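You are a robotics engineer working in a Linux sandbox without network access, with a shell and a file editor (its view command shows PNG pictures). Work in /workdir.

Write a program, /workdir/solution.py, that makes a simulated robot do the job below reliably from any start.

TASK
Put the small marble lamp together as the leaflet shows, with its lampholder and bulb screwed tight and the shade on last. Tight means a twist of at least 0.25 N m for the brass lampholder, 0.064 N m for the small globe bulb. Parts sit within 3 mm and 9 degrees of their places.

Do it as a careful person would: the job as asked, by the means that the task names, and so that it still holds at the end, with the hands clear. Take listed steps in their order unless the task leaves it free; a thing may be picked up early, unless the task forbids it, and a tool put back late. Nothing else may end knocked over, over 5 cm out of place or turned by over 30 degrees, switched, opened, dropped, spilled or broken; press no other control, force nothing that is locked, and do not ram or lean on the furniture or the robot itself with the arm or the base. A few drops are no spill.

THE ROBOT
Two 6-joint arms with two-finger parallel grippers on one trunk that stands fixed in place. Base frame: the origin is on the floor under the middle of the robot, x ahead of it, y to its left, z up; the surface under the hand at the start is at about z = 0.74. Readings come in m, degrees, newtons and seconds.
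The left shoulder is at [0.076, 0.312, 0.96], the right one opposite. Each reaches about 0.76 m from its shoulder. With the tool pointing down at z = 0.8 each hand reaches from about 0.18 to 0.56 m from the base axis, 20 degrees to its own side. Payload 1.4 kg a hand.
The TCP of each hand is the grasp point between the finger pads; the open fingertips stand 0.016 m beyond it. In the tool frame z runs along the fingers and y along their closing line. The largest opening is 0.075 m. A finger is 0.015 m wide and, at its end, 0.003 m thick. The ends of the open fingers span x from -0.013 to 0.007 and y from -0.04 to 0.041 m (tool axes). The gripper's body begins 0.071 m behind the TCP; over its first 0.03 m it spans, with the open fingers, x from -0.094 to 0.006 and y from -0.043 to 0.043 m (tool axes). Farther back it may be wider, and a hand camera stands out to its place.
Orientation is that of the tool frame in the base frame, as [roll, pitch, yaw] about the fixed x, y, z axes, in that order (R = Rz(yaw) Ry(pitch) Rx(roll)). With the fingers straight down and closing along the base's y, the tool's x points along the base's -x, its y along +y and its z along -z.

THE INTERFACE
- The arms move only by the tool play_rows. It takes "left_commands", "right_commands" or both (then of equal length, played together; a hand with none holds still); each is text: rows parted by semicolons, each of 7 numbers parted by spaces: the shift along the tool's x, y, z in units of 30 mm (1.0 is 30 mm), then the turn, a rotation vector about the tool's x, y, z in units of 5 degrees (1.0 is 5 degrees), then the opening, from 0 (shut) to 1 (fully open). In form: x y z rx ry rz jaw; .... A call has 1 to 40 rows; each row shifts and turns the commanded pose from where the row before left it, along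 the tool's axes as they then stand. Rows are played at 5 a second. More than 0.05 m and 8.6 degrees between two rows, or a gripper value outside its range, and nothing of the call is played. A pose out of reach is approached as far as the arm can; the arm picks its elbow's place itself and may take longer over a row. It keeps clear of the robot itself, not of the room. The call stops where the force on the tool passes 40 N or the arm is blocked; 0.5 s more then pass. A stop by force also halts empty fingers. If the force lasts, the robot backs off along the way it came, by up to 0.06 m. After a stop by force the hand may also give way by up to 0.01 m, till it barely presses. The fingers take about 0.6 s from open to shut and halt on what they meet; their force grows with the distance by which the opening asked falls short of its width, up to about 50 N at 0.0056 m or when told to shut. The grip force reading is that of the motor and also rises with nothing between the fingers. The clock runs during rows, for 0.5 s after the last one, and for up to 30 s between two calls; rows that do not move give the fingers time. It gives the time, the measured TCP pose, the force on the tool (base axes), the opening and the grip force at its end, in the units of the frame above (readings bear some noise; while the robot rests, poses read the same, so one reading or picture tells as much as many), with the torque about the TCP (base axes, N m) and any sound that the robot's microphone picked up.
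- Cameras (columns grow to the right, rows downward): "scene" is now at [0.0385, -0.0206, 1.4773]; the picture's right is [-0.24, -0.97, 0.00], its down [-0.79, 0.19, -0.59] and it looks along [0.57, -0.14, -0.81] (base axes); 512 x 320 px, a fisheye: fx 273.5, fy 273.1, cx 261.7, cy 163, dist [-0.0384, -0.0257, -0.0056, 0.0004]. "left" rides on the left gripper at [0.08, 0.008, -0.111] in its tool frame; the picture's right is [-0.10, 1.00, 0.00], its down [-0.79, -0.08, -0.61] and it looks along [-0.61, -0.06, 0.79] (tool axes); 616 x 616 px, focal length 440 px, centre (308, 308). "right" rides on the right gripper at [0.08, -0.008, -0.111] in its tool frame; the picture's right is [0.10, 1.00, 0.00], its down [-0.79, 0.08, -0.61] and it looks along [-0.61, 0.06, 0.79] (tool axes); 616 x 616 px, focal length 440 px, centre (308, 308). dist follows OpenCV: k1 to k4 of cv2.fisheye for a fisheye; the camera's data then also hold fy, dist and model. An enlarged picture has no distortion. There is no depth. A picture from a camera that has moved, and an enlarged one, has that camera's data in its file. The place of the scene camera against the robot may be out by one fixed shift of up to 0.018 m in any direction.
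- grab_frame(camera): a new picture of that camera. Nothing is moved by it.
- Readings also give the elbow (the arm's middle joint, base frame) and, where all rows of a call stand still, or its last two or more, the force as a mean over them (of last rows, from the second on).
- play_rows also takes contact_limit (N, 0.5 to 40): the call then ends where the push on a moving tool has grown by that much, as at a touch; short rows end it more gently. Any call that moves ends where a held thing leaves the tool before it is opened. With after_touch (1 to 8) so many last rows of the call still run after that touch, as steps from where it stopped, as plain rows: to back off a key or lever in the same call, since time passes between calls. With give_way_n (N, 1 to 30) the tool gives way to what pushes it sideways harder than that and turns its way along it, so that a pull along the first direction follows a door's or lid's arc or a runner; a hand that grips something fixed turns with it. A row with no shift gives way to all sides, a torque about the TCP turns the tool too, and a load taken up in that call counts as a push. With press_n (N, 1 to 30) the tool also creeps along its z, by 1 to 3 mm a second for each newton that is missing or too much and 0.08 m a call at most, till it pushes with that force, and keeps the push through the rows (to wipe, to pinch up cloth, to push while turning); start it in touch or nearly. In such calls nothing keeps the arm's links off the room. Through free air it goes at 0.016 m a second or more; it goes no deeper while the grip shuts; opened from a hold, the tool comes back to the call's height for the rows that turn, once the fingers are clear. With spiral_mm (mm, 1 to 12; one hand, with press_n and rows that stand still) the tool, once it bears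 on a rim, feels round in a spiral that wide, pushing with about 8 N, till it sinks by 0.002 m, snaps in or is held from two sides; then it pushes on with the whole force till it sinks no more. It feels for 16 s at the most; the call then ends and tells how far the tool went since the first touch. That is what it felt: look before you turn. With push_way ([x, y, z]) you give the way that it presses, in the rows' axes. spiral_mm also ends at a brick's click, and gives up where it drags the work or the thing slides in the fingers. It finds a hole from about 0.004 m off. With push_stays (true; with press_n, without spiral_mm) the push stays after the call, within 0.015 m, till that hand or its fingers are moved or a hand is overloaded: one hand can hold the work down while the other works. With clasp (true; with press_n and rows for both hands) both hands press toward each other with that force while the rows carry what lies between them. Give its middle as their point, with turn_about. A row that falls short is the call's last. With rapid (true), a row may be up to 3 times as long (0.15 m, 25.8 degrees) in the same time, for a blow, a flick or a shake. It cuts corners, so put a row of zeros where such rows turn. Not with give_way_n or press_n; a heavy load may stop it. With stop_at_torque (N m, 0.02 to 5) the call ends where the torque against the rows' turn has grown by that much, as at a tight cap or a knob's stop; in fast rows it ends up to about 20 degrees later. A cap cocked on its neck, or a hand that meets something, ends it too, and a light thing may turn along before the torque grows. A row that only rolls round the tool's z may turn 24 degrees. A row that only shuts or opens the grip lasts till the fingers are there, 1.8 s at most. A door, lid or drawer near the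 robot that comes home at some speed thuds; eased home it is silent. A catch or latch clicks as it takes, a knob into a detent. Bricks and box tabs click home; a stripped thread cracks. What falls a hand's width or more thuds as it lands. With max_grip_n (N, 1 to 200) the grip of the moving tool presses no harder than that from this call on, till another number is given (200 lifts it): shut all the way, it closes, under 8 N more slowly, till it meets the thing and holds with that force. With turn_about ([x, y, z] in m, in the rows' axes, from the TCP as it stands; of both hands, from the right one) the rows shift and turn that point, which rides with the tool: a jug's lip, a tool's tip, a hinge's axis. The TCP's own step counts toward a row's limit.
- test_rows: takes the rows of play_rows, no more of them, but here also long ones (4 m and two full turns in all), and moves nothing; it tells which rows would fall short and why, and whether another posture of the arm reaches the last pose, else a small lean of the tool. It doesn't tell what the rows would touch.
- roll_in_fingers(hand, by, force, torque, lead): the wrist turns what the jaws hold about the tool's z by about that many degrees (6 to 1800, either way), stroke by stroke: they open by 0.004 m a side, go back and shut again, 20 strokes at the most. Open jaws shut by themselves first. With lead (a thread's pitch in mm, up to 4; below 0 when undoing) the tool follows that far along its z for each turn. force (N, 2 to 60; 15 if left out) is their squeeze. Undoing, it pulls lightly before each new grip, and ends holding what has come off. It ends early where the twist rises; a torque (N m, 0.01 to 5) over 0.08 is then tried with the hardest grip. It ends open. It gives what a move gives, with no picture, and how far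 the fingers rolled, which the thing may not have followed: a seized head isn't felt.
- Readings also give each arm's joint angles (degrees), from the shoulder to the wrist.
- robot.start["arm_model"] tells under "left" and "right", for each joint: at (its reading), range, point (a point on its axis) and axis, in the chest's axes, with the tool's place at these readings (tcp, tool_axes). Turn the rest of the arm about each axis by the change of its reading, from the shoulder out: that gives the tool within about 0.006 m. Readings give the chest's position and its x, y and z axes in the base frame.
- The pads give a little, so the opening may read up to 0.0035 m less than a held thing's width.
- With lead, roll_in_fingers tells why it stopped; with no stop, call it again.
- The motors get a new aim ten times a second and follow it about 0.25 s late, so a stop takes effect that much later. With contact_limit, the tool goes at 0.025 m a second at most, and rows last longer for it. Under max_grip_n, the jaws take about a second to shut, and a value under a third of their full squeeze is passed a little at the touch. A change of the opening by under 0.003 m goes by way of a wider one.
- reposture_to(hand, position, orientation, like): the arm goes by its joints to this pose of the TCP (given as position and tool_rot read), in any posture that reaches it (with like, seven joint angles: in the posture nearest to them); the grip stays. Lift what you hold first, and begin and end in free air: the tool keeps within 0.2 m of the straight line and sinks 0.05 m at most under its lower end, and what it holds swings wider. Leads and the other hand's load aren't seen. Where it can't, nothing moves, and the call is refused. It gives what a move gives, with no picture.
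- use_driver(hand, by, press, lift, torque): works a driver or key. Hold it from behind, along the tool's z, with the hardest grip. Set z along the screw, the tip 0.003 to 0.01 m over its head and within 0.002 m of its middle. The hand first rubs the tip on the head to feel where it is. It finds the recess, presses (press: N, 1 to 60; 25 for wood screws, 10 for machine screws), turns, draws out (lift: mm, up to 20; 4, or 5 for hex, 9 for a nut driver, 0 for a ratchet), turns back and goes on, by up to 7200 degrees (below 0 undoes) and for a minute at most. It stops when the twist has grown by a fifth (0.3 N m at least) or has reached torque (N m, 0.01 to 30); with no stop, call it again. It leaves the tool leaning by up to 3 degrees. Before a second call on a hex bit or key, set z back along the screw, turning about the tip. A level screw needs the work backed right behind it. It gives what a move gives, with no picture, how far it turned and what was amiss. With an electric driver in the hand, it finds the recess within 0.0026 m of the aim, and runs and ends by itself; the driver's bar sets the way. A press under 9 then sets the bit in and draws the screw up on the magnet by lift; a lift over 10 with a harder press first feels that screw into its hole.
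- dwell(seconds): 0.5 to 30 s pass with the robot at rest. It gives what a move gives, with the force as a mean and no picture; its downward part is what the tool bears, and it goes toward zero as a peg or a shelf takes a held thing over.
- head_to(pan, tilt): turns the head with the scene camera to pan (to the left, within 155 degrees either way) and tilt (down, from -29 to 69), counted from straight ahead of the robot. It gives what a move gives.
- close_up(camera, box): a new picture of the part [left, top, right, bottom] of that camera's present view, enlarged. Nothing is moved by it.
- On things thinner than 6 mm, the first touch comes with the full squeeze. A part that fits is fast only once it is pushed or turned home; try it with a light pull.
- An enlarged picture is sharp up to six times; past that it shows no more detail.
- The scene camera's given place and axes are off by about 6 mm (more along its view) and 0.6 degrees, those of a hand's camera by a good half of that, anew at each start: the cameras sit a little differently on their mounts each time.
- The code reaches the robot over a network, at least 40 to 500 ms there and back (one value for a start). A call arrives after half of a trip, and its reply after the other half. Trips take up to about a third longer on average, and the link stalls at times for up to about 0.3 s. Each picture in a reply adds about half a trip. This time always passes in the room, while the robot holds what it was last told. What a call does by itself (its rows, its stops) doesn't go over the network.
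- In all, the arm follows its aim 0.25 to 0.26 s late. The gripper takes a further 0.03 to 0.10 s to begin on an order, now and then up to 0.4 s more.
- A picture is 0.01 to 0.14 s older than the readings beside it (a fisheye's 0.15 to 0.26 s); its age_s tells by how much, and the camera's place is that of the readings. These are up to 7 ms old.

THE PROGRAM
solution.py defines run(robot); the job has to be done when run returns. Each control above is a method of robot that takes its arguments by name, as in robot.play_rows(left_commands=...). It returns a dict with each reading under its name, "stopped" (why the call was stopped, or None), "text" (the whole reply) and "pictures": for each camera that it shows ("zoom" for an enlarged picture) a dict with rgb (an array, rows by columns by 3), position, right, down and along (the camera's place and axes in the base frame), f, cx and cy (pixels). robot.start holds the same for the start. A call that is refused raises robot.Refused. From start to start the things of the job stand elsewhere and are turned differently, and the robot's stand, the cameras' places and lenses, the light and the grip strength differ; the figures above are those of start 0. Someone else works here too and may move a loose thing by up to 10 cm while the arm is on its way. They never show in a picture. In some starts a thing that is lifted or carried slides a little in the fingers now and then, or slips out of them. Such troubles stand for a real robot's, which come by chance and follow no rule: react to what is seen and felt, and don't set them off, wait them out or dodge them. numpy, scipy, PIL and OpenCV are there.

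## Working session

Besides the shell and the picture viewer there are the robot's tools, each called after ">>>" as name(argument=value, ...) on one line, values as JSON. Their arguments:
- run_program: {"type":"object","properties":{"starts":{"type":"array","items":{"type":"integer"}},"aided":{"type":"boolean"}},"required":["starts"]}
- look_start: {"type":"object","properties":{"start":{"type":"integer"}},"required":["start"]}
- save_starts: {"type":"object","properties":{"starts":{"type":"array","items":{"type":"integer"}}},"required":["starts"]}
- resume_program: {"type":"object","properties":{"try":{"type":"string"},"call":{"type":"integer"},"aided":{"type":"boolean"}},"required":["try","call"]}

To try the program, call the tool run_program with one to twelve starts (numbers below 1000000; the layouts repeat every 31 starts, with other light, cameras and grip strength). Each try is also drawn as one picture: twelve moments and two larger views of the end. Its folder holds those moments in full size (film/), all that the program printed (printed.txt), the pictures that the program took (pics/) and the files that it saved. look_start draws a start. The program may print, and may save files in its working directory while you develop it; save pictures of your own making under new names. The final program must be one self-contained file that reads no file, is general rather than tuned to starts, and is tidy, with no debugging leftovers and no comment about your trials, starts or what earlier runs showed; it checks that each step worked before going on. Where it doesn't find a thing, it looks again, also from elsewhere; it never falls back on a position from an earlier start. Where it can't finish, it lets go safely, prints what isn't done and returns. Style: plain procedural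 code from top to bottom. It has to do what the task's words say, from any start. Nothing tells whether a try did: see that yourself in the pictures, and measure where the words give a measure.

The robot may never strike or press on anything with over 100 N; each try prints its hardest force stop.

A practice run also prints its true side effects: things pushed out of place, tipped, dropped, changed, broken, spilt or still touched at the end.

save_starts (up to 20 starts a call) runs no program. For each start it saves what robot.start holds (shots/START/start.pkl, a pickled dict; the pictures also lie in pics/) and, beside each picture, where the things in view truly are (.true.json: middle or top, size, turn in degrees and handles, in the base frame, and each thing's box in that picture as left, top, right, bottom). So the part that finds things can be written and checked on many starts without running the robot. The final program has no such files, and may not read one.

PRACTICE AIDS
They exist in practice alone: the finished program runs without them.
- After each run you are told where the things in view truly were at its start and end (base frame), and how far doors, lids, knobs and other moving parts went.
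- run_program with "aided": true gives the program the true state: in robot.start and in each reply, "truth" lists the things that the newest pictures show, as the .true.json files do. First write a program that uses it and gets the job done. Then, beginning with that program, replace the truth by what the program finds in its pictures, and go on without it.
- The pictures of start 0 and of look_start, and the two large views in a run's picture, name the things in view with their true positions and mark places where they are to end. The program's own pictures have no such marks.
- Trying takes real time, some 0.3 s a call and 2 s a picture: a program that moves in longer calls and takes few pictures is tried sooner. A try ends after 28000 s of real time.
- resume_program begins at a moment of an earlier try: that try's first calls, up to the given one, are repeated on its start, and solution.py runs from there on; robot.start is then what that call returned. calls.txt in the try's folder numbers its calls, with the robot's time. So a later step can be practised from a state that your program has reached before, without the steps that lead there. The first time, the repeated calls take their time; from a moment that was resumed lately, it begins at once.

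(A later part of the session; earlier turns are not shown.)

```bash
cd /workdir; wc -l src/*; cat src/10_base.py src/15_parts.py src/20_shapes.py
```

```text
   82 src/10_base.py
   29 src/15_parts.py
   75 src/20_shapes.py
  203 src/30_vision.py
  145 src/35_find.py
  141 src/40_arm.py
  259 src/50_motion.py
  251 src/60_look.py
  117 src/70_plan.py
  258 src/80_job.py
  126 src/90_debug.py
   53 src/x0.py
  169 src/x1.py
   32 src/x2.py
   30 src/x3.py
   24 src/x4.py
   30 src/x5.py
   22 src/x6.py
   11 src/x7.py
 2057 total
"""Put the small marble lamp together with two soft arms, guided by model fits in the cameras' pictures.

Poses are 4 x 4 matrices in metres. A twist is [shift, rotation vector] about a given point.
The origin of a part is the middle of its underside.
"""
import cv2
import numpy as np
from scipy.spatial import ConvexHull
from scipy.spatial.transform import Rotation

MM = 0.001
DEG = np.pi / 180
TABLE = 0.74
UP = np.array([0.0, 0.0, 1.0])
HANDS = ("left", "right")
SIDE = {"left": 1, "right": -1}
OTHER = {"left": "right", "right": "left"}


# ---------------------------------------------------------------- poses

def rot(vector):
    return cv2.Rodrigues(np.asarray(vector, float))[0]


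def rotvec(R):
    return Rotation.from_matrix(R).as_rotvec()


def pose(p=(0, 0, 0), R=np.eye(3)):
    T = np.eye(4)
    T[:3, :3], T[:3, 3] = R, p
    return T


def upright(p, yaw=0.0):
    return pose(p, rot(UP * yaw))


def inv(T):
    return pose(-T[:3, :3].T @ T[:3, 3], T[:3, :3].T)


def apply(T, points):
    return np.asarray(points, float) @ T[:3, :3].T + T[:3, 3]


def raised(T, height):
    return pose(UP * height) @ T


def twisted(T, twist, about):
    R = rot(twist[3:])
    return pose(about + twist[:3] - R @ about, R) @ T


def twist_between(A, B, about):
    """The twist that takes pose A to pose B."""
    D = B @ inv(A)
    return np.r_[apply(D, about) - about, rotvec(D[:3, :3])]


def yaw_of(T):
    return np.arctan2(-T[0, 1], T[1, 1])


def lean_of(T):
    return np.arccos(np.clip(T[2, 2], -1, 1))


def wrap(angle, period=2 * np.pi):
    return (angle + period / 2) % period - period / 2


def unit(v):
    return v / (np.linalg.norm(v, axis=-1, keepdims=True) + 1e-12)


def tool_axes(yaw, slant):
    """Fingers closing level, pointing toward the heading yaw, slanted away from straight down."""
    return rot(UP * yaw) @ np.diag([-1.0, 1.0, -1.0]) @ rot([0, -slant, 0])


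# ---------------------------------------------------------------- the lamp

ORDER = ["taper", "band", "green", "band", "green", "band", "flared", "holder", "bulb", "shade"]
EXTRAS = ["leaflet", "foot", "tray", "ring"]

# Heights over the table at which each part's underside ends up, and at which it first meets the lamp.
ROD_TOP = 0.191
SEAT = np.array([24, 84, 89, 103, 108, 122, 127, 177, 199, 193]) * MM
ENTRY = [ROD_TOP] * 8 + [0.215, 0.263]

# Sizes in millimetres, forces in newtons, angles in degrees. A grasp lays a point of the tool (pad) on a
# point of the part (spot). Pivot is how far a picture may turn the part between the fingers.
TIP = (6, 0, 16)
PARTS = {kind: dict(zip(("height", "width", "alike", "weight", "force", "pivot", "pad", "spot"), row)) for kind, row in {
    "taper": (60, 40, 90, 2.8, 50, 3.0, TIP, (0, 0, 46)),
    "band": (5, 38, 90, 0.5, 30, 0.5, TIP, (-2, 0, -3.5)),
    "green": (14, 36, 90, 0.4, 30, 2.0, TIP, (0, 0, 3)),
    "flared": (50, 50, 90, 2.2, 50, 3.0, TIP, (2, 0, 36)),
    "holder": (38, 42, 15, 1.5, 35, 3.0, TIP, (1, 0, 25.5)),
    "bulb": (64, 40, 15, 0.2, 20, 0.3, (-1, 0, 5), (0, 0, 44)),
    "shade": (90, 3, 120, 0.6, 25, 3.0, TIP, (12, 74, 68)),
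}.items()}

# Length and pitch of the threads, and the twist (N m, beyond that of running free) at which they are left.
THREADS = {"holder": {"length": 5.5 * MM, "pitch": 1.25 * MM, "tight": 0.31},
           "bulb": {"length": 8.7 * MM, "pitch": 2.8 * MM, "tight": 0.14}}
RELAY_COST = 12



# ---------------------------------------------------------------- shapes (given in millimetres)

def solid(points_mm, seen=True, hides=True):
    """A convex piece: its face planes, and its edges with the normals of the two faces at each."""
    points = np.asarray(points_mm, float) * MM
    hull = ConvexHull(points)
    normals = hull.equations[:, :3]
    edges = [[*points[np.delete(hull.simplices[i], k)], normals[i], normals[j]]
             for i, around in enumerate(hull.neighbors) for k, j in enumerate(around)
             if seen and i < j and normals[i] @ normals[j] < 0.99999]
    middle = (points.min(0) + points.max(0)) / 2
    return {"points": points, "planes": np.unique(hull.equations.round(7), axis=0), "hides": hides,
            "edges": np.array(edges).reshape(-1, 4, 3), "middle": middle,
            "radius": np.linalg.norm(points - middle, axis=1).max()}


def square(*levels, **kind):
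    """A piece of square section from (width, height) levels."""
    return solid([(a * w / 2, b * w / 2, z) for w, z in levels for a in (-1, 1) for b in (-1, 1)], **kind)


def turned(*levels, **kind):
    """A round piece from (diameter, height) levels."""
    angles = np.arange(32) * np.pi / 16
    return solid([(d / 2 * np.cos(a), d / 2 * np.sin(a), z) for d, z in levels for a in angles], **kind)


def box(xs, ys, zs, **kind):
    return solid([(x, y, z) for x in xs for y in ys for z in zs], **kind)


def mark(section, width, z):
    """The outline of a hole or ring on a level face."""
    return section((width, z), (width - 0.1, z + 0.01), hides=False)


def wire(*points_mm):
    """A line that shows from every side."""
    points = np.asarray(points_mm, float) * MM
    return {"points": points, "hides": False, "edges": np.array([[a, b, UP, -UP] for a, b in zip(points, points[1:])])}


def lifted(shape, height):
    return [solid((piece["points"] + UP * height) / MM, len(piece["edges"]) > 0, piece["hides"]) for piece in shape]


def block(below, above, height):
    return [square((below, 0), (above, height)), mark(square, 13.3, height), mark(square, 13.3, -0.01)]


def shade_shape():
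    wall = [solid([(r * np.cos(a), r * np.sin(a), z) for a in (k * np.pi / 8 - 0.02, (k + 1) * np.pi / 8 + 0.02)
                   for r in (72, 74.5) for z in (0, 89)], seen=False) for k in range(16)]
    return wall + [turned((150, 0), (150, 90), hides=False), mark(turned, 58, 9), mark(turned, 47, 9)]


SHAPES = {
    "foot": [square((130, 0), (130, 24)), square((12, 24), (12, 172), (9, 176)), turned((7.8, 176), (7.8, 190))],
    "taper": block(52, 36, 60),
    "band": block(38, 38, 5),
    "green": block(36, 36, 14),
    "flared": block(36, 50, 50),
    "holder": [turned((31, 0), (31, 19)), turned((56, 19), (56, 22)), turned((43, 22), (43, 38)),
               mark(turned, 15.3, 38)],
    "bulb": [turned((10, 0), (14, 2), (14, 15)),
             turned((15, 15), *[(40 * np.cos(a * DEG), 44 + 20 * np.sin(a * DEG)) for a in range(-24, 89, 14)])],
    "shade": shade_shape(),
    "ring": [turned((52, 0), (52, 15)), mark(turned, 15, 15)],
    "tray": [box((-35, 35), (-105, 105), (0, 5))] + [box((-25, 25), (y - 11, y + 11), (5, 15)) for y in (-70, 0, 70)],
    "leaflet": [solid([(x, y, z) for y in (-210, 210) for x, z in ((-96, 2), (40, 265), (96, 0))])],
}
DOT = [(-45, 0, 24.5)]
SPOKES = [(r * np.cos(a), r * np.sin(a), 7.5) for a in np.arange(3) * 120 * DEG for r in range(33, 73)]
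```

```bash
cd /workdir; cat src/30_vision.py src/35_find.py
```

```text
# ---------------------------------------------------------------- fitting shapes to pictures

def camera_pose(picture):
    axes = np.array([picture["right"], picture["down"], picture["along"]]).T
    return pose(picture["position"], Rotation.from_matrix(axes).as_matrix())


def make_view(picture, correction):
    rgb = np.asarray(picture["rgb"], np.float32)
    mix = np.array([[0.33, 0.34, 0.33], [1.0, -1.0, 0.0], [0.5, 0.5, -1.0]], np.float32)
    read = camera_pose(picture)
    return {"rgb": rgb, "read": read, "T": correction @ read, "f": picture["f"], "arms": [],
            "c": np.array([picture["cx"], picture["cy"]]) - 0.5,
            "tone": cv2.GaussianBlur(rgb @ mix.T, (0, 0), 0.8), "level": cv2.blur(rgb.mean(2), (21, 21)) + 25}


def project(view, points):
    local = apply(inv(view["T"]), points)
    return view["c"] + view["f"] * local[..., :2] / np.maximum(local[..., 2:], 1e-3)


def sample(image, pixels):
    pixels = pixels.astype(np.float32)
    return cv2.remap(image, pixels[..., 0], pixels[..., 1], cv2.INTER_LINEAR, borderMode=cv2.BORDER_REPLICATE)


def in_picture(view, pixels, border=3):
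    return ((pixels > border) & (pixels < np.array(view["rgb"].shape[1::-1]) - border)).all(-1)


def hidden(eye, points, bodies):
    """Which of the points lie behind a piece of one of the bodies."""
    out = np.zeros(len(points), bool)
    for body in bodies:
        back = inv(body["T"])
        start = apply(back, points)
        way = apply(back, eye) - start
        along = unit(way)
        for piece in body["shape"]:
            if not piece["hides"]:
                continue
            off = piece["middle"] - start
            near = np.flatnonzero(~out & ((off ** 2).sum(1) - (off * along).sum(1) ** 2 < piece["radius"] ** 2))
            if not len(near):
                continue
            height = start[near] @ piece["planes"][:, :3].T + piece["planes"][:, 3] + 0.15 * MM
            rate = way[near] @ piece["planes"][:, :3].T + 1e-12
            cut = -height / rate
            out[near] = np.where(rate < 0, cut, 0).max(1).clip(0) < np.where(rate > 0, cut, 1).min(1).clip(None, 1)
    return out


def behind_arms(view, points):
    return hidden(np.zeros(3), apply(inv(view["T"]), points), view["arms"])


def outline(view, body, bodies, spacing=5.0):
    """Points on the body's visible edges, about spacing pixels apart, and the edges' directions."""
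    edges = np.concatenate([piece["edges"] for piece in body["shape"]])
    eye = view["T"][:3, 3]
    sight = unit(apply(inv(body["T"]), eye) - edges[:, 0])
    first, second = (sight * edges[:, 2]).sum(1), (sight * edges[:, 3]).sum(1)
    crease = ((edges[:, 2] * edges[:, 3]).sum(1) < 0.8) & (np.minimum(first, second) > 0.05)
    edges = edges[(first * second < 0) | crease]
    a, b = apply(body["T"], edges[:, 0]), apply(body["T"], edges[:, 1])
    length = np.linalg.norm(project(view, a) - project(view, b), axis=1).clip(1e-6, 3000)
    ends = np.cumsum(length)
    marks = np.arange(spacing / 2, length.sum(), spacing)
    k = np.searchsorted(ends, marks).clip(0, len(ends) - 1)
    points = b[k] + (a[k] - b[k]) * ((ends[k] - marks) / length[k])[:, None]
    keep = in_picture(view, project(view, points))
    keep[keep] = ~behind_arms(view, points[keep])
    keep[keep] = ~hidden(eye, points[keep], [body] + [other for other in bodies if other is not body])
    return points[keep], unit(b - a)[k][keep]


def edge_pixels(view, points, ways):
    pixels = project(view, points)
    along = unit(project(view, points + ways * 1e-4) - pixels)
    return pixels, along, along[:, ::-1] * [1, -1]


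def edge_offsets(view, pixels, along, across, reach):
    """For each model edge point: how far off the likeliest picture edge lies, and how clear it is (0 to 1)."""
    steps = np.arange(-int(2 * reach) - 3, int(2 * reach) + 4)
    line = pixels[:, None] + steps[None, :, None] * across[:, None]
    strips = [sample(view["tone"], line + s * along[:, None]) for s in (-2, 0, 2)]
    mean = sum(strips) / 3
    slope = np.linalg.norm(mean[:, 2:] - mean[:, :-2], axis=2) / 2
    askew = np.linalg.norm(strips[2] - strips[0], axis=2)[:, 2:-2] / 4
    before, here, after = slope[:, :-2], slope[:, 1:-1], slope[:, 2:]
    strength = here / sample(view["level"], line[:, 2:-2])
    clear = strength ** 2 / (strength ** 2 + 0.03 ** 2) * (here >= before) * (here > after) * (askew < 0.5 * here)
    best = (clear * strength ** 0.3 * np.exp(-0.5 * (steps[2:-2] / reach) ** 2)).argmax(1)
    at = np.arange(len(pixels)), best
    fine = 0.5 * (after[at] - before[at]) / np.maximum(2 * here[at] - before[at] - after[at], 1e-6)
    return steps[2:-2][best] + fine.clip(-0.5, 0.5), clear[at]


def edge_field(tone, level, blur):
    """Edge strength as a two-channel picture: cosine and sine of twice the edge's angle."""
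    gx, gy = (cv2.Sobel(tone, cv2.CV_32F, *order) / (8 * level[..., None]) for order in ((1, 0), (0, 1)))
    xx, yy, xy = (gx * gx).sum(2), (gy * gy).sum(2), (gx * gy).sum(2)
    scale = cv2.dilate(xx + yy, np.ones((5, 5), np.uint8)) + 0.03 ** 2
    return cv2.GaussianBlur(np.dstack([(xx - yy) / scale, 2 * xy / scale]), (0, 0), blur)


def best_shift(view, points, ways, reach):
    """The shift in the picture, up to reach pixels, that lays the model's edges best on the picture's."""
    reach = int(min(reach, 200) / 2) + 1
    if "field" not in view:
        view["field"] = np.pad(edge_field(view["tone"], view["level"], 2.0)[::2, ::2], ((102, 102), (102, 102), (0, 0)))
    pixels, _, across = edge_pixels(view, points, ways)
    score = np.zeros((2 * reach + 1, 2 * reach + 1), np.float32)
    for (u, v), (nx, ny) in zip(np.round(pixels / 2).astype(int) + 102, across.tolist()):
        window = view["field"][v - reach:v + reach + 1, u - reach:u + reach + 1]
        score += window[..., 0] * (nx * nx - ny * ny) + window[..., 1] * (2 * nx * ny)
    far = np.linspace(-1, 1, 2 * reach + 1) ** 2
    score *= 1 - 0.12 * (far[:, None] + far)
    v, u = np.unravel_index(score.argmax(), score.shape)
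    return score[v, u] / (len(points) + 5), 2.0 * np.array([u - reach, v - reach])


def firmness(shift, turn, axes=np.eye(3)):
    """Information matrix of a twist known to within these spreads (mm, degrees) along the given axes."""
    spread = np.r_[np.broadcast_to(shift, 3) * MM, np.broadcast_to(turn, 3) * DEG]
    both = np.kron(np.eye(2), axes)
    return both @ np.diag(spread ** -2.0) @ both.T


def support(view, body, bodies):
    """The share of the body's visible outline that the picture bears out, and the number of points on it."""
    points, ways = outline(view, body, bodies)
    if len(points) < 5:
        return 0.0, 0
    slack = max(1.3, 0.5 * MM * view["f"] / np.linalg.norm(points.mean(0) - view["T"][:3, 3]))
    offset, clear = edge_offsets(view, *edge_pixels(view, points, ways), slack)
    return float(np.mean(np.minimum(2 * clear, 1) * (np.abs(offset) < slack))), len(points)


def adjust(views, bodies, screens, ties, about, reaches=(6, 4, 3, 2, 1.5)):
    """Move cameras and bodies till the bodies' edges lie on the pictures' edges.

    Each tie (thing, anchor, start, information) lets a camera or body move, and draws it toward its
    start pose, which rides with the anchor if there is one. Screens only hide what lies behind them.
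    Returns the covariance of the tied things' twists.
    """
    slot = {id(tie[0]): slice(6 * k, 6 * k + 6) for k, tie in enumerate(ties)}
    size = 6 * len(ties)
    prior = np.zeros((size, size))
    for thing, anchor, _, information in ties:
        rows = np.eye(size)[slot[id(thing)]] - (0 if anchor is None else np.eye(size)[slot[id(anchor)]])
        prior += rows.T @ information @ rows
    for reach in reaches:
        rows, offsets, weights, slacks = [np.zeros((0, size))], [[]], [[]], [[]]
        for view in views:
            for body in bodies:
                points, ways = outline(view, body, bodies + screens)
                if not len(points):
                    continue
                pixels, along, across = edge_pixels(view, points, ways)
                local = apply(inv(view["T"]), points)
                scale = view["f"] / local[:, 2]
                slack = np.maximum(1, 0.25 * MM * scale)
                offset, clear = edge_offsets(view, pixels, along, across, max(reach, 1.5 * slack.mean()))
                push = np.c_[across, -(across * local[:, :2]).sum(1) / local[:, 2]] @ view["T"][:3, :3].T
                push = np.c_[push, np.cross(points - about, push)] * scale[:, None]
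                row = np.zeros((len(points), size))
                for thing, sign in ((body, 1), (view, -1)):
                    if id(thing) in slot:
                        row[:, slot[id(thing)]] = sign * push
                rows.append(row)
                offsets.append(offset)
                weights.append(clear / (1.5 * slack) ** 2)
                slacks.append(slack)
        J, offset, weight, slack = (np.concatenate(part) for part in (rows, offsets, weights, slacks))
        moved = np.concatenate([twist_between(start, thing["T"], about) for thing, _, start, _ in ties])
        step = np.zeros(size)
        for width in (1.0, 0.7, 0.5, 0.4, 0.4):
            w = weight / (1 + ((offset - J @ step) / (width * np.maximum(reach, 2 * slack))) ** 2) ** 2
            normal = prior + (J.T * w) @ J
            step = np.linalg.solve(normal, J.T @ (w * offset) - prior @ moved)
        for thing, _, _, _ in ties:
            thing["T"] = twisted(thing["T"], step[slot[id(thing)]], about)
    return np.linalg.inv(normal)


def swing_camera(view, bodies, screens, angle):
    """Coarsely turn the camera, by up to this angle, so that the bodies show where the picture has them."""
    start, tries = view["T"], []
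    for roll in np.arange(-int(angle / (2 * DEG)), int(angle / (2 * DEG)) + 1) * 2 * DEG:
        view["T"] = start @ upright([0, 0, 0], roll)
        points, ways = (np.concatenate(part) for part in zip(*[outline(view, b, bodies + screens, 8) for b in bodies]))
        if len(points):
            score, shift = best_shift(view, points, ways, angle * view["f"])
            tries.append((score * (1 - 0.1 * (roll / angle) ** 2), view["T"], project(view, points).mean(0), shift))
    view["T"] = start
    if tries:
        _, T, middle, shift = max(tries, key=lambda entry: entry[0])
        was, now = (unit(np.r_[pixel - view["c"], view["f"]]) for pixel in (middle, middle + shift))
        view["T"] = T @ pose(R=rot(np.cross(now, was)))



# ---------------------------------------------------------------- finding things on the table

COLOUR = {"leaflet": "paper", "foot": "white", "shade": "linen", "tray": "yellow", "holder": "brass", "ring": "yellow",
          "taper": "white", "flared": "white", "bulb": "white", "green": "green", "band": "brass"}
YAWS = {"leaflet": np.arange(-28, 29, 4), "tray": np.arange(-90, 90, 6), "foot": np.arange(-45, 45, 5),
        "shade": [0], "holder": [0], "ring": [0], "bulb": [0]}
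FLAT = 0.01


def mosaic(views):
    """One wide view from enlarged pictures that the scene camera took from the same place."""
    f, size = 900.0, (1500, 720)
    rgb = np.zeros((*size[::-1], 3), np.float32)
    for view in sorted(views, key=lambda v: v["f"]):
        scale = f / view["f"]
        warp = np.c_[np.eye(2) * scale, np.array(size) / 2 - 0.5 - scale * view["c"]]
        inside = cv2.warpAffine(np.ones(view["rgb"].shape[:2], np.float32), warp, size) > 0.999
        rgb[inside] = cv2.warpAffine(view["rgb"], warp, size)[inside]
    read = views[0]["read"]
    picture = {"rgb": rgb, "position": read[:3, 3], "right": read[:3, 0], "down": read[:3, 1], "along": read[:3, 2],
               "f": f, "cx": size[0] / 2, "cy": size[1] / 2}
    return make_view(picture, views[0]["T"] @ inv(read))


def table_grid(step):
    x, y = np.meshgrid(np.arange(0.13, 0.86, step), np.arange(-0.6, 0.6, step), indexing="ij")
    return np.dstack([x, y, np.full_like(x, TABLE)])


def table_colour(view):
    pixels = project(view, table_grid(0.01)[8:45, 20:-20])
    return np.median(sample(view["rgb"], pixels)[in_picture(view, pixels)], axis=0)


def colour_masks(view, table):
    """Which pixels show which material, judged against the table's colour."""
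    r, g, b = np.moveaxis(np.log((cv2.GaussianBlur(view["rgb"], (0, 0), 1) + 4) / (table + 4)), 2, 0)
    red, yellow = r - g, g - b
    return {"white": (red < -0.07) & (red > -0.25) & (yellow < -0.08) & (g > -0.1),
            "paper": (red < -0.07) & (g > 0.3),
            "linen": (red < -0.035) & (red > -0.14) & (yellow > -0.03) & (yellow < 0.13) & (g > 0),
            "yellow": (yellow > 0.12) & (g > -0.1),
            "brass": (yellow > 0.29) & (g > -0.3),
            "green": (red < -0.23) & (g > -1)}


def silhouette(view, bodies):
    mask = np.zeros(view["rgb"].shape[:2], np.uint8)
    for body in bodies:
        for piece in body["shape"]:
            points = apply(body["T"], piece["points"])
            if piece["hides"] and apply(inv(view["T"]), points)[:, 2].min() > 0.01:
                cv2.fillConvexPoly(mask, cv2.convexHull(project(view, points).round().astype(np.int32)), 1)
    return mask


def grown(mask, pixels):
    return cv2.dilate(mask, np.ones((2 * pixels + 1, 2 * pixels + 1), np.uint8)) > 0


def middle_of(body):
    points = np.concatenate([piece["points"] for piece in body["shape"]])
    return apply(body["T"], (points.min(0) + points.max(0)) / 2)


def width_of(body):
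    return max(np.ptp(piece["points"][:, 1]) for piece in body["shape"])


def top_of(body):
    return max(apply(body["T"], piece["points"])[:, 2].max() for piece in body["shape"])


def height_of(body):
    return body["T"][2, 3] - TABLE


def slid(view, T, point, shift):
    """The pose moved on its level so that this point of it shifts by so many pixels."""
    ray = view["T"][:3, :3] @ np.r_[project(view, point) + shift - view["c"], view["f"]]
    eye = view["T"][:3, 3]
    return pose(eye + ray * (point[2] - eye[2]) / ray[2] - point) @ T


def coloured(view, body, screens, colours):
    """The share of the body's visible patch that has its colour; a hidden body passes."""
    inside = (silhouette(view, [body]) > 0) & ~grown(silhouette(view, screens), 2)
    return ((inside & colours[COLOUR[body["kind"]]]).sum() + 20) / (inside.sum() + 20)


def likeness(view, body, screens, colour):
    """How well both the edges and the coloured patch bear the body out (0 to 1)."""
    free = ~grown(silhouette(view, screens), 3)
    inside = silhouette(view, [body])
    patch = colour & free & grown(inside, int(0.012 * view["f"]))
    inside = (inside > 0) & free
    return support(view, body, screens)[0] * (patch & inside).sum() / ((patch | inside).sum() + 60)


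def lay_on(view, body, screens, turns, reach):
    """Slide the body on its level by up to reach, trying these turns, till it lies best on the picture's edges."""
    middle, tries = middle_of(body), []
    pixels = reach * view["f"] / np.linalg.norm(middle - view["T"][:3, 3])
    for turn in turns:
        T = twisted(body["T"], np.r_[0, 0, 0, UP * turn], middle)
        points, ways = outline(view, dict(body, T=T), screens)
        if len(points):
            score, shift = best_shift(view, points, ways, pixels)
            tries.append((score, slid(view, T, points.mean(0), shift)))
    if tries:
        body["T"] = max(tries, key=lambda entry: entry[0])[1]
        level = firmness([10, 10, FLAT], [FLAT, FLAT, 8 if len(turns) > 1 else FLAT])
        adjust([view], [body], screens, [(body, None, body["T"], level)], middle_of(body))


def candidates(view, kind, colour, count):
    """Places on the table with the most of that colour where such a thing would show."""
    points = max((piece["points"] for piece in SHAPES[kind]), key=lambda p: np.ptp(p[:, 1]))
    width, grid = min(np.ptp(points[:, 1]), 0.15), table_grid(0.004)
    pixels = project(view, grid + UP * points[:, 2].mean())
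    share = cv2.GaussianBlur(sample(colour.astype(np.float32), pixels) * in_picture(view, pixels), (0, 0), width / 0.012)
    places = []
    while len(places) < count and share.max() > 0.15:
        places.append(grid[np.unravel_index(share.argmax(), share.shape)])
        share[np.linalg.norm(grid - places[-1], axis=2) < 0.8 * width] = 0
    return places


def find(view, colours, kind, shape, known):
    """The best match for a thing of this kind that the known things don't explain, with its likeness."""
    colour = colours[COLOUR[kind]] & ~grown(silhouette(view, known), 3)
    _, patches, sizes, _ = cv2.connectedComponentsWithStats(colour.astype(np.uint8))
    largest = 8 * silhouette(view, [{"shape": shape, "T": upright([0.4, 0, TABLE])}]).sum()
    colour &= (sizes[:, cv2.CC_STAT_AREA] < largest)[patches]
    best = {"likeness": 0}
    for place in candidates(view, kind, colour, 6):
        thing = {"kind": kind, "shape": shape, "T": upright(place)}
        for reach in (0.12, 0.03) if kind in ("leaflet", "tray", "shade", "foot") else (0.03,):
            thing["T"] = upright(thing["T"][:3, 3])
            lay_on(view, thing, known, np.array(YAWS.get(kind, range(-45, 45, 9))) * DEG, reach)
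        thing["likeness"] = likeness(view, thing, known, colour)
        best = max(best, thing, key=lambda entry: entry["likeness"])
    return best
```

```bash
cd /workdir; cat src/40_arm.py src/50_motion.py
```

```text
# ---------------------------------------------------------------- the arm's geometry

JOINT_LOW = np.array([-148, -88, 2, -88, -88, -118]) * DEG
JOINT_HIGH = np.array([148, 118, 175, 88, 88, 118]) * DEG


def joints_for(hand, T):
    """Joint angles for tool poses, the points (base, shoulder, elbow, wrist, hand's root) and the joints' axes."""
    p, x, z = T[..., :3, 3], T[..., :3, 0], T[..., :3, 2]
    base = np.array([0.06, 0.3 * SIDE[hand], 0.96]) + 0 * p
    root = p - 0.044 * x - 0.1663 * z
    out = unit((root - base) * [1, 1, 0])
    side = np.cross(UP, out)
    swing = (z * side).sum(-1)
    link = unit(z - swing[..., None] * side)
    wrist, shoulder = root - 0.074 * link, base + 0.02 * out
    ahead, above = ((wrist - shoulder) * out).sum(-1), (wrist - shoulder)[..., 2]
    span, upper, fore = np.hypot(ahead, above), 0.264, np.hypot(0.245, 0.06)
    lift = np.arctan2(ahead, above) - np.arccos(np.clip((upper ** 2 + span ** 2 - fore ** 2) / (2 * upper * span), -1, 1))
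    bend = np.arccos(np.clip((span ** 2 - upper ** 2 - fore ** 2) / (2 * upper * fore), -1, 1)) + np.arctan2(0.06, 0.245)
    pitch = wrap(np.arctan2((link * out).sum(-1), link[..., 2]) - lift - bend)
    hinge = np.cross(link, side)
    roll = np.arctan2((np.cross(-hinge, x) * z).sum(-1), -(hinge * x).sum(-1))
    elbow = shoulder + upper * (np.sin(lift)[..., None] * out + np.cos(lift)[..., None] * UP)
    angles = np.stack([np.arctan2(out[..., 1], out[..., 0]), lift, bend, pitch, np.arcsin(swing.clip(-1, 1)), roll], -1)
    return angles, np.stack([base, shoulder, elbow, wrist, root, root], -2), np.stack([UP + 0 * p, side, side, side, hinge, z], -2)


def joint_room(hand, T):
    """How far the nearest joint is from its end, or the elbow from being stretched out."""
    angles = joints_for(hand, T)[0]
    return np.minimum(np.minimum(angles - JOINT_LOW, JOINT_HIGH - angles).min(-1), (angles[..., 2] - 24 * DEG) / 2)


def finger_shape(side):
    levels = [(17, -7, 4), (-14, -31, 10), (-38, -44, 20), (-71, -94, 28)]
    return [solid([(x, side * y, z) for z, far, thick in pair for x in (far, 7) for y in (-0.3, thick)])
            for pair in zip(levels, levels[1:])]


def finger_lines(side):
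    """A finger's outline as the hand's own camera sees it."""
    return [wire(*[(6, side * y, z) for y, z in ((0.5, 16), (2, 16), (3, 13.7), (8.6, -14), (18.7, -38))]),
            wire((-5.5, 0, 15.2), (-13, 0, 7.5), (-27, 0, -11), (-40, 0, -35))]


FINGERS = [finger_shape(1), finger_shape(-1)]
FINGER_LINES = [finger_lines(1), finger_lines(-1)]
PALM = [box((-94, 6), (-50, 50), (-100, -56)), box((-76, -12), (-32, 32), (-200, -100))]
STICK = [box((-12, 78), (-12, 12), (-126, -112)), box((74, 102), (-20, 20), (-135, -107))]
LINKS = [[square((70, -35), (70, length + 35))] for length in (264, 252, 74)]
CAMERA = np.array([0.08, 0, -0.111])


def fingers_at(T, opening, shapes=FINGERS):
    return [{"shape": shape, "T": T @ pose([0, side * opening / 2, 0])} for shape, side in zip(shapes, (1, -1))]


def hand_bodies(T, opening):
    return [{"shape": PALM, "T": T}] + fingers_at(T, opening)


def arm_bodies(hand, T, opening):
    _, points, axes = joints_for(hand, T)
    ways = unit(points[2:5] - points[1:4])
    links = [{"shape": shape, "T": pose(p, np.c_[np.cross(axes[1], z), axes[1], z])}
             for shape, p, z in zip(LINKS, points[1:4], ways)]
    return hand_bodies(T, opening) + [{"shape": STICK, "T": T}] + links


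def hand_balls(opening):
    """Balls (x, y, z, radius) that fill the hand, in the tool's frame."""
    fingers = [(x, side * (opening / MM / 2 + r), z, r) for side in (1, -1)
               for z, far, r, n in ((14, -5, 2, 3), (5, -13, 2.7, 4), (-6, -20, 3.6, 4), (-18, -27, 5, 4),
                                    (-32, -32, 8, 3), (-50, -70, 12, 4)) for x in np.linspace(6 - r, far, n)]
    palm = [(x, y, -80, 18) for x in (-10, -44, -78) for y in (-36, -12, 12, 36)]
    body = [(-44, 0, z, 40) for z in (-110, -140, -170)]
    camera = [(x, 0, -119, 10) for x in (10, 30, 50, 70)] + [(88, y, -121, 15) for y in (-8, 8)]
    return np.array(fingers + palm + body + camera) * MM


def clearance(centres, radii, bodies):
    """For each set of balls, the least gap to the bodies; gaps over 5 cm aren't told apart."""
    gaps = np.full(centres.shape[:-1], 0.05) + radii
    for body in bodies:
        local = apply(inv(body["T"]), centres)
        for piece in body["shape"]:
            if piece["hides"]:
                near = ((local - piece["middle"]) ** 2).sum(-1) < (piece["radius"] + gaps) ** 2
                planes = piece["planes"]
                gaps[near] = np.minimum(gaps[near], (local[near] @ planes[:, :3].T + planes[:, 3]).max(-1))
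    return (gaps - radii).min(-1)


def room(hand, poses, balls, bodies):
    """The arm's gap to the bodies at each pose; below zero also where it can't get there."""
    poses = np.asarray(poses)
    points = joints_for(hand, poses)[1]
    links = [points[:, k] + share * (points[:, k + 1] - points[:, k]) for k, share in
             ((1, 0.7), (2, 0), (2, 0.25), (2, 0.5), (2, 0.75), (3, 0), (3, 0.5))]
    centres = np.concatenate([poses[:, None, :3, 3] + balls[:, :3] @ poses[:, :3, :3].transpose(0, 2, 1),
                              np.stack(links, 1)], 1)
    radii = np.r_[balls[:, 3], np.full(len(links), 0.045)]
    bulky = radii > 0.009
    table = (centres[:, bulky, 2] - radii[bulky]).min(1) - TABLE
    trunk = (np.hypot((centres[..., 0] - 0.13).clip(0), (centres[..., 2] - 0.84).clip(0)) - radii).min(1) - 0.04
    camera = poses[:, :3, 3] + poses[:, :3, :3] @ CAMERA
    upper_arm = points[:, 1:2] + np.linspace(-0.4, 1, 15)[:, None] * (points[:, 2:3] - points[:, 1:2])
    own = np.linalg.norm(upper_arm - camera[:, None], axis=2).min(1) - 0.075
    gap = np.minimum(clearance(centres, radii, bodies), table)
    return np.where((joint_room(hand, poses) > 0) & (trunk > 0) & (own > 0), gap, -1.0)


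def jacobian(hand, T, about):
    _, points, axes = joints_for(hand, T)
    return np.vstack([np.cross(axes, about - points).T, axes.T])


def error_model(hand, T, load, about):
    """The twist about a point that each unknown error of the arm gives to its camera.

    The errors are: joint offsets, joint scales, joint sag under weight, the place of the whole arm,
    a remainder that holds only near the present pose and, last, the camera's place on the hand.
    """
    def shifted(point, axes=np.eye(3)):
        return np.block([[axes, np.cross(axes.T, about - point).T], [np.zeros((3, 3)), axes]])

    angles, points, axes = joints_for(hand, T)
    J = jacobian(hand, T, about)
    weights = [(15, points[1:3].mean(0)), (10, points[2:4].mean(0)), (4.5, points[3:5].mean(0)), (4, points[4]),
               (7, apply(T, [-0.042, 0, -0.085])), (load, T[:3, 3])]
    torques = [sum(np.cross(at - points[j], -UP * weight) @ axes[j] for weight, at in weights[j - 1:]) for j in range(1, 5)]
    return np.hstack([J, J * (angles - [0, 0.4, 1.8, 0.6, 0, 0]), J[:, 1:5] * torques, shifted(points[0]),
                      shifted(T[:3, 3]), shifted(apply(T, CAMERA), T[:3, :3])])


ERROR_SPREAD = np.r_[[2.2 * DEG] * 6, [0.6 * DEG] * 6, np.array([0.1, 0.1, 0.6, 1]) * DEG,
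                     np.array([15, 15, 6]) * MM, np.array([0.4, 0.4, 0.8]) * DEG,
                     [1.2 * MM] * 3, [0.3 * DEG] * 3, [4 * MM] * 3, [0.45 * DEG] * 3]
NEARBY, MOUNT = slice(-12, -6), slice(-6, None)


# ---------------------------------------------------------------- moving

FULL_OPENING = 0.075
JOINT_STIFFNESS = np.array([80.0, 80.0, 80.0, 10.0, 10.0, 10.0])
JOINT_FRICTION = np.array([0.2, 0.35, 0.35, 0.05, 0.03, 0.03])


def read_pose(reply, hand):
    turn = Rotation.from_euler("xyz", reply[hand + "_tool_rot"], degrees=True)
    return pose(reply[hand + "_position"], turn.as_matrix())


def new_arm(hand, reply):
    """An arm's state. Its aim is where it should read; its command also makes up for the load that it bears."""
    T = read_pose(reply, hand)
    return {"name": hand, "read": T, "aim": T, "command": T, "opening": reply[hand + "_opening"], "jaw": FULL_OPENING,
            "held": None, "load": 0.0, "twist": 0.0, "stopped": False, "calibrated": False,
            "errors": np.zeros(len(ERROR_SPREAD)), "doubt": np.diag(ERROR_SPREAD ** 2)}


def true_pose(arm, read=None):
    """Where the tool really is when it reads so, as far as the pictures have taught."""
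    read = arm["read"] if read is None else read
    twist = error_model(arm["name"], read, arm["load"], read[:3, 3])[:, :-6] @ arm["errors"][:-6]
    return twisted(read, twist, read[:3, 3])


def reading_for(arm, T):
    read = T
    for _ in range(3):
        read = read @ inv(true_pose(arm, read)) @ T
    return read


def take_readings(arm, reply):
    read = read_pose(reply, arm["name"])
    moved = twist_between(arm["read"], read, read[:3, 3])
    keep = np.ones(len(ERROR_SPREAD))
    keep[NEARBY] = np.exp(-np.linalg.norm(moved[:3]) / 0.3 - np.linalg.norm(moved[3:]) - 0.005)
    arm["errors"] = arm["errors"] * keep
    arm["doubt"] = arm["doubt"] * np.outer(keep, keep) + np.diag((1 - keep ** 2) * ERROR_SPREAD ** 2)
    arm["read"], arm["opening"], arm["twist"] = read, reply[arm["name"] + "_opening"], reply[arm["name"] + "_torque"][2]
    if arm["held"]:
        arm["held"]["T"] = true_pose(arm) @ arm["grip"]


def load_point(arm, T):
    return middle_of(dict(arm["held"], T=T @ arm["grip"])) if arm["held"] else T[:3, 3]


def command_for(arm, aim):
    torques = jacobian(arm["name"], aim, load_point(arm, aim))[2] * arm["load"]
    return twisted(aim, jacobian(arm["name"], aim, aim[:3, 3]) @ (torques / JOINT_STIFFNESS), aim[:3, 3])


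def felt(arm):
    """The force and torque on the tool beyond its load, from how far the soft joints are off their command."""
    hand, read = arm["name"], arm["read"]
    J = jacobian(hand, read, load_point(arm, read))
    torques = JOINT_STIFFNESS * (joints_for(hand, read)[0] - joints_for(hand, arm["command"])[0]) + J[2] * arm["load"]
    weighted = J / JOINT_FRICTION ** 2
    return np.linalg.solve(weighted @ J.T + np.diag(np.array([3, 3, 5, 0.15, 0.15, 0.5]) ** -2), weighted @ torques)


def rows_to(arm, commands):
    """Rows in whole tenths of a millimetre and of a degree, and the command that they add up to."""
    rows, now = [], arm["command"]
    for goal in commands:
        way = inv(now) @ goal
        count = int(max(np.linalg.norm(way[:3, 3]) / 0.04, np.linalg.norm(rotvec(way[:3, :3])) / (8 * DEG))) + 1
        for left in range(count, 0, -1):
            way = inv(now) @ goal
            shift, turn = (way[:3, 3] / left).round(4), (rotvec(way[:3, :3]) / left / DEG).round(1)
            rows.append(" ".join(f"{number:.5f}" for number in (*(shift / 0.03), *(turn / 5), arm["jaw"] / FULL_OPENING)))
            now = now @ pose(shift, rot(turn * DEG))
    return rows, now


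def play(w, arm, aims, **options):
    """Take the arm through these aims. Returns why it stopped short, if it did."""
    rows, command = rows_to(arm, [command_for(arm, aim) for aim in aims])
    for first in range(0, len(rows), 40):
        reply = w["robot"].play_rows(**{arm["name"] + "_commands": ";".join(rows[first:first + 40])}, **options)
        for hand in HANDS:
            take_readings(w[hand], reply)
        if reply["stopped"] or "out of reach" in reply["text"]:
            arm["aim"], arm["command"], arm["stopped"] = arm["read"], arm["read"], True
            return reply["stopped"] or "out of reach"
    arm["aim"], arm["command"] = aims[-1], command
    return None


def move(w, arm, aims, **options):
    stop = play(w, arm, aims, **options)
    if stop:
        raise RuntimeError(f"the {arm['name']} arm stopped: {stop}")


def way_to(arm, goal):
    now = true_pose(arm)
    return twist_between(now, goal, now[:3, 3])


def steer(w, arm, twist):
    """Shift the aim by what it takes to move the real tool by this twist."""
    now, count = true_pose(arm), int(np.linalg.norm(twist[:3]) / 0.015) + 1
    move(w, arm, [reading_for(arm, twisted(now, twist * (k + 1) / count, now[:3, 3])) @ inv(arm["read"]) @ arm["aim"]
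                  for k in range(count)])


def settle(w, arm, goal, within=0.9 * MM):
    """In free air, work off what friction leaves between the tool and its goal."""
    for gain in (1.0, 0.9, 0.7, 0.7, 0.5, 0.5):
        way = way_to(arm, goal)
        if np.linalg.norm(way[:3]) < within and np.linalg.norm(way[3:]) < within / 0.075:
            return
        steer(w, arm, gain * way)


def lower(w, arm, goal, step, guided=False, force=2.5):
    """Go straight down to the goal, or till the tool rests on something. Returns the height that is left.

    A guided tool is held on its line by what it carries, so it isn't steered sideways.
    """
    for _ in range(int(-way_to(arm, goal)[2] / step) + 12):
        way = way_to(arm, goal)
        if way[2] > -0.5 * MM or felt(arm)[2] > force:
            break
        twist = way * (0 if guided else 0.6)
        twist[2] = max(way[2] - 0.5 * MM, -step)
        steer(w, arm, twist)
    return -way_to(arm, goal)[2]


def lift(w, arm, height):
    steer(w, arm, np.r_[UP * height, 0, 0, 0])


def set_jaw(w, arm, opening, **options):
    arm["jaw"] = float(np.clip(opening, 0, FULL_OPENING))
    move(w, arm, [arm["aim"]] * 2, **options)


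def bear_down(w, arm, force):
    """Leave the held part's weight to what it rests on, and press it down lightly."""
    arm["load"] = -force
    move(w, arm, [arm["read"]])


def let_go(w, arm, opening):
    """Stop pushing but keep any twist, so that nothing is turned back, and open the fingers."""
    arm["held"], arm["load"], arm["aim"] = None, 0.0, pose(arm["read"][:3, 3], arm["aim"][:3, :3])
    set_jaw(w, arm, opening)


def find_command(w, arm):
    """After a stop the command is only roughly known: it lies midway between where the arm rests coming from either side."""
    aim, about, lags = arm["aim"], arm["aim"][:3, 3], []
    for side in (1, -1):
        away = twisted(aim, jacobian(arm["name"], aim, about) @ np.array([1, 1, -1, 2, 2, 2]) * side * DEG, about)
        move(w, arm, [away, away, aim, aim])
        lags.append(twist_between(aim, arm["read"], about))
    arm["aim"], arm["command"] = (twisted(T, np.mean(lags, axis=0), about) for T in (aim, arm["command"]))
    arm["stopped"] = False


def stance_of(hand, T):
    """A pose as bearing, distance and height from the arm's base, heading against that bearing, and slant."""
    out, heading = T[:3, 3] - [0.06, 0.3 * SIDE[hand], 0], yaw_of(T)
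    bearing = np.arctan2(out[1], out[0])
    slant = np.arctan2(T[:2, 2] @ [np.cos(heading), np.sin(heading)], -T[2, 2])
    return np.array([bearing, np.hypot(*out[:2]), out[2], wrap(heading - bearing), slant])


def pose_at(hand, stance):
    bearing, distance, height, heading, slant = stance
    place = [0.06 + distance * np.cos(bearing), 0.3 * SIDE[hand] + distance * np.sin(bearing), height]
    return pose(place, tool_axes(bearing + heading, slant))


def things_but(w, *apart):
    return [thing for thing in w["things"] if not any(thing is one for one in apart)]


def obstacles(w, arm):
    other = w[OTHER[arm["name"]]]
    return things_but(w, arm["held"]) + arm_bodies(other["name"], true_pose(other), other["opening"])


def load_balls(kind, grip):
    points = np.concatenate([piece["points"] for piece in SHAPES[kind] if piece["hides"]])
    points = points[::len(points) // 40 + 1]
    points = np.r_[points, (points + points.mean(0) * [0, 0, 1]) / 2, points * [0, 0, 1]]
    return np.c_[apply(grip, points), np.full(len(points), 4 * MM)]


def detours(start, end):
    """Lists of stances to pass on the way: none, ones over the top, and scattered ones."""
    found = [[]]
    for height in np.arange(max(start[2], end[2]), 1.2, 0.035):
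        for distance in (1.0, 0.45, 0.36, 0.28):
            for calm in (1.0, 0.4):
                found.append([[s[0], min(s[1], distance), height, s[3] * calm, s[4] * calm + (1 - calm) * 45 * DEG]
                              for s in (start, end)])
    scatter = np.random.default_rng(0).normal(size=(150, 2, 5)) * [8 * DEG, 0.05, 0.08, 20 * DEG, 12 * DEG]
    scatter[..., 2] = np.abs(scatter[..., 2])
    return found + list(scatter + [start, end])


def eased(length):
    """Marks from 0 to this length, at most 1 apart and closer together at both ends."""
    count = np.arange(int(length) + 6)
    strides = np.minimum(np.minimum(count, count[::-1]) + 1, 6)
    return np.r_[0, np.cumsum(strides)] * length / strides.sum()


def route(w, arm, goal):
    """Poses along a short way to the goal that keeps well clear of things and of the joints' ends."""
    hand, bodies = arm["name"], obstacles(w, arm)
    balls = hand_balls(max(arm["opening"], arm["jaw"]))
    if arm["held"]:
        balls = np.r_[balls, load_balls(arm["held"]["kind"], arm["grip"])]
    start, end = stance_of(hand, true_pose(arm)), stance_of(hand, goal)
    stride = np.array([3 * DEG, 0.02, 0.02, 5 * DEG, 5 * DEG]) * (0.8 if arm["held"] else 1.1)
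    best = (np.inf, None)
    for detour in detours(start, end):
        stances = np.array([start, *detour, end])
        marks = np.r_[0, np.cumsum(np.abs(np.diff(stances, axis=0) / stride).max(1) + 1e-6)]
        if marks[-1] + 3 > best[0]:
            continue
        steps = eased(marks[-1])
        poses = np.array([pose_at(hand, stance) for stance in np.array([np.interp(steps, marks, s) for s in stances.T]).T])
        joints = joint_room(hand, poses)
        if joints.min() < min(joints[0], joints[-1], 9 * DEG) - 1 * DEG:
            continue
        gaps = room(hand, poses, balls, bodies)
        gaps = np.where((steps < 1) | (steps[::-1] < 0.5), gaps.clip(0), gaps)
        wanted = np.minimum(np.minimum(gaps[0] + 0.004 * steps, gaps[-1] + 0.004 * steps[::-1]), 0.035)
        if (gaps >= np.minimum(wanted / 2, 0.012) - 0.002).all():
            best = min(best, (marks[-1] + (wanted - gaps).max() / (0.4 * MM), poses), key=lambda entry: entry[0])
    if best[1] is None:
        raise RuntimeError(f"the {hand} arm has no free way")
    return [*best[1][1:-1], goal]


def travel(w, arm, goal):
    aims = [reading_for(arm, T) for T in route(w, arm, goal)]
    move(w, arm, aims + aims[-1:])


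def park(w, arm):
    side = SIDE[arm["name"]]
    goal = pose([0.17, 0.56 * side, 0.98], tool_axes(50 * DEG * side, 20 * DEG))
    if np.linalg.norm(way_to(arm, goal)[:3]) > 0.04:
        travel(w, arm, goal)
    if arm["stopped"]:
        find_command(w, arm)
```

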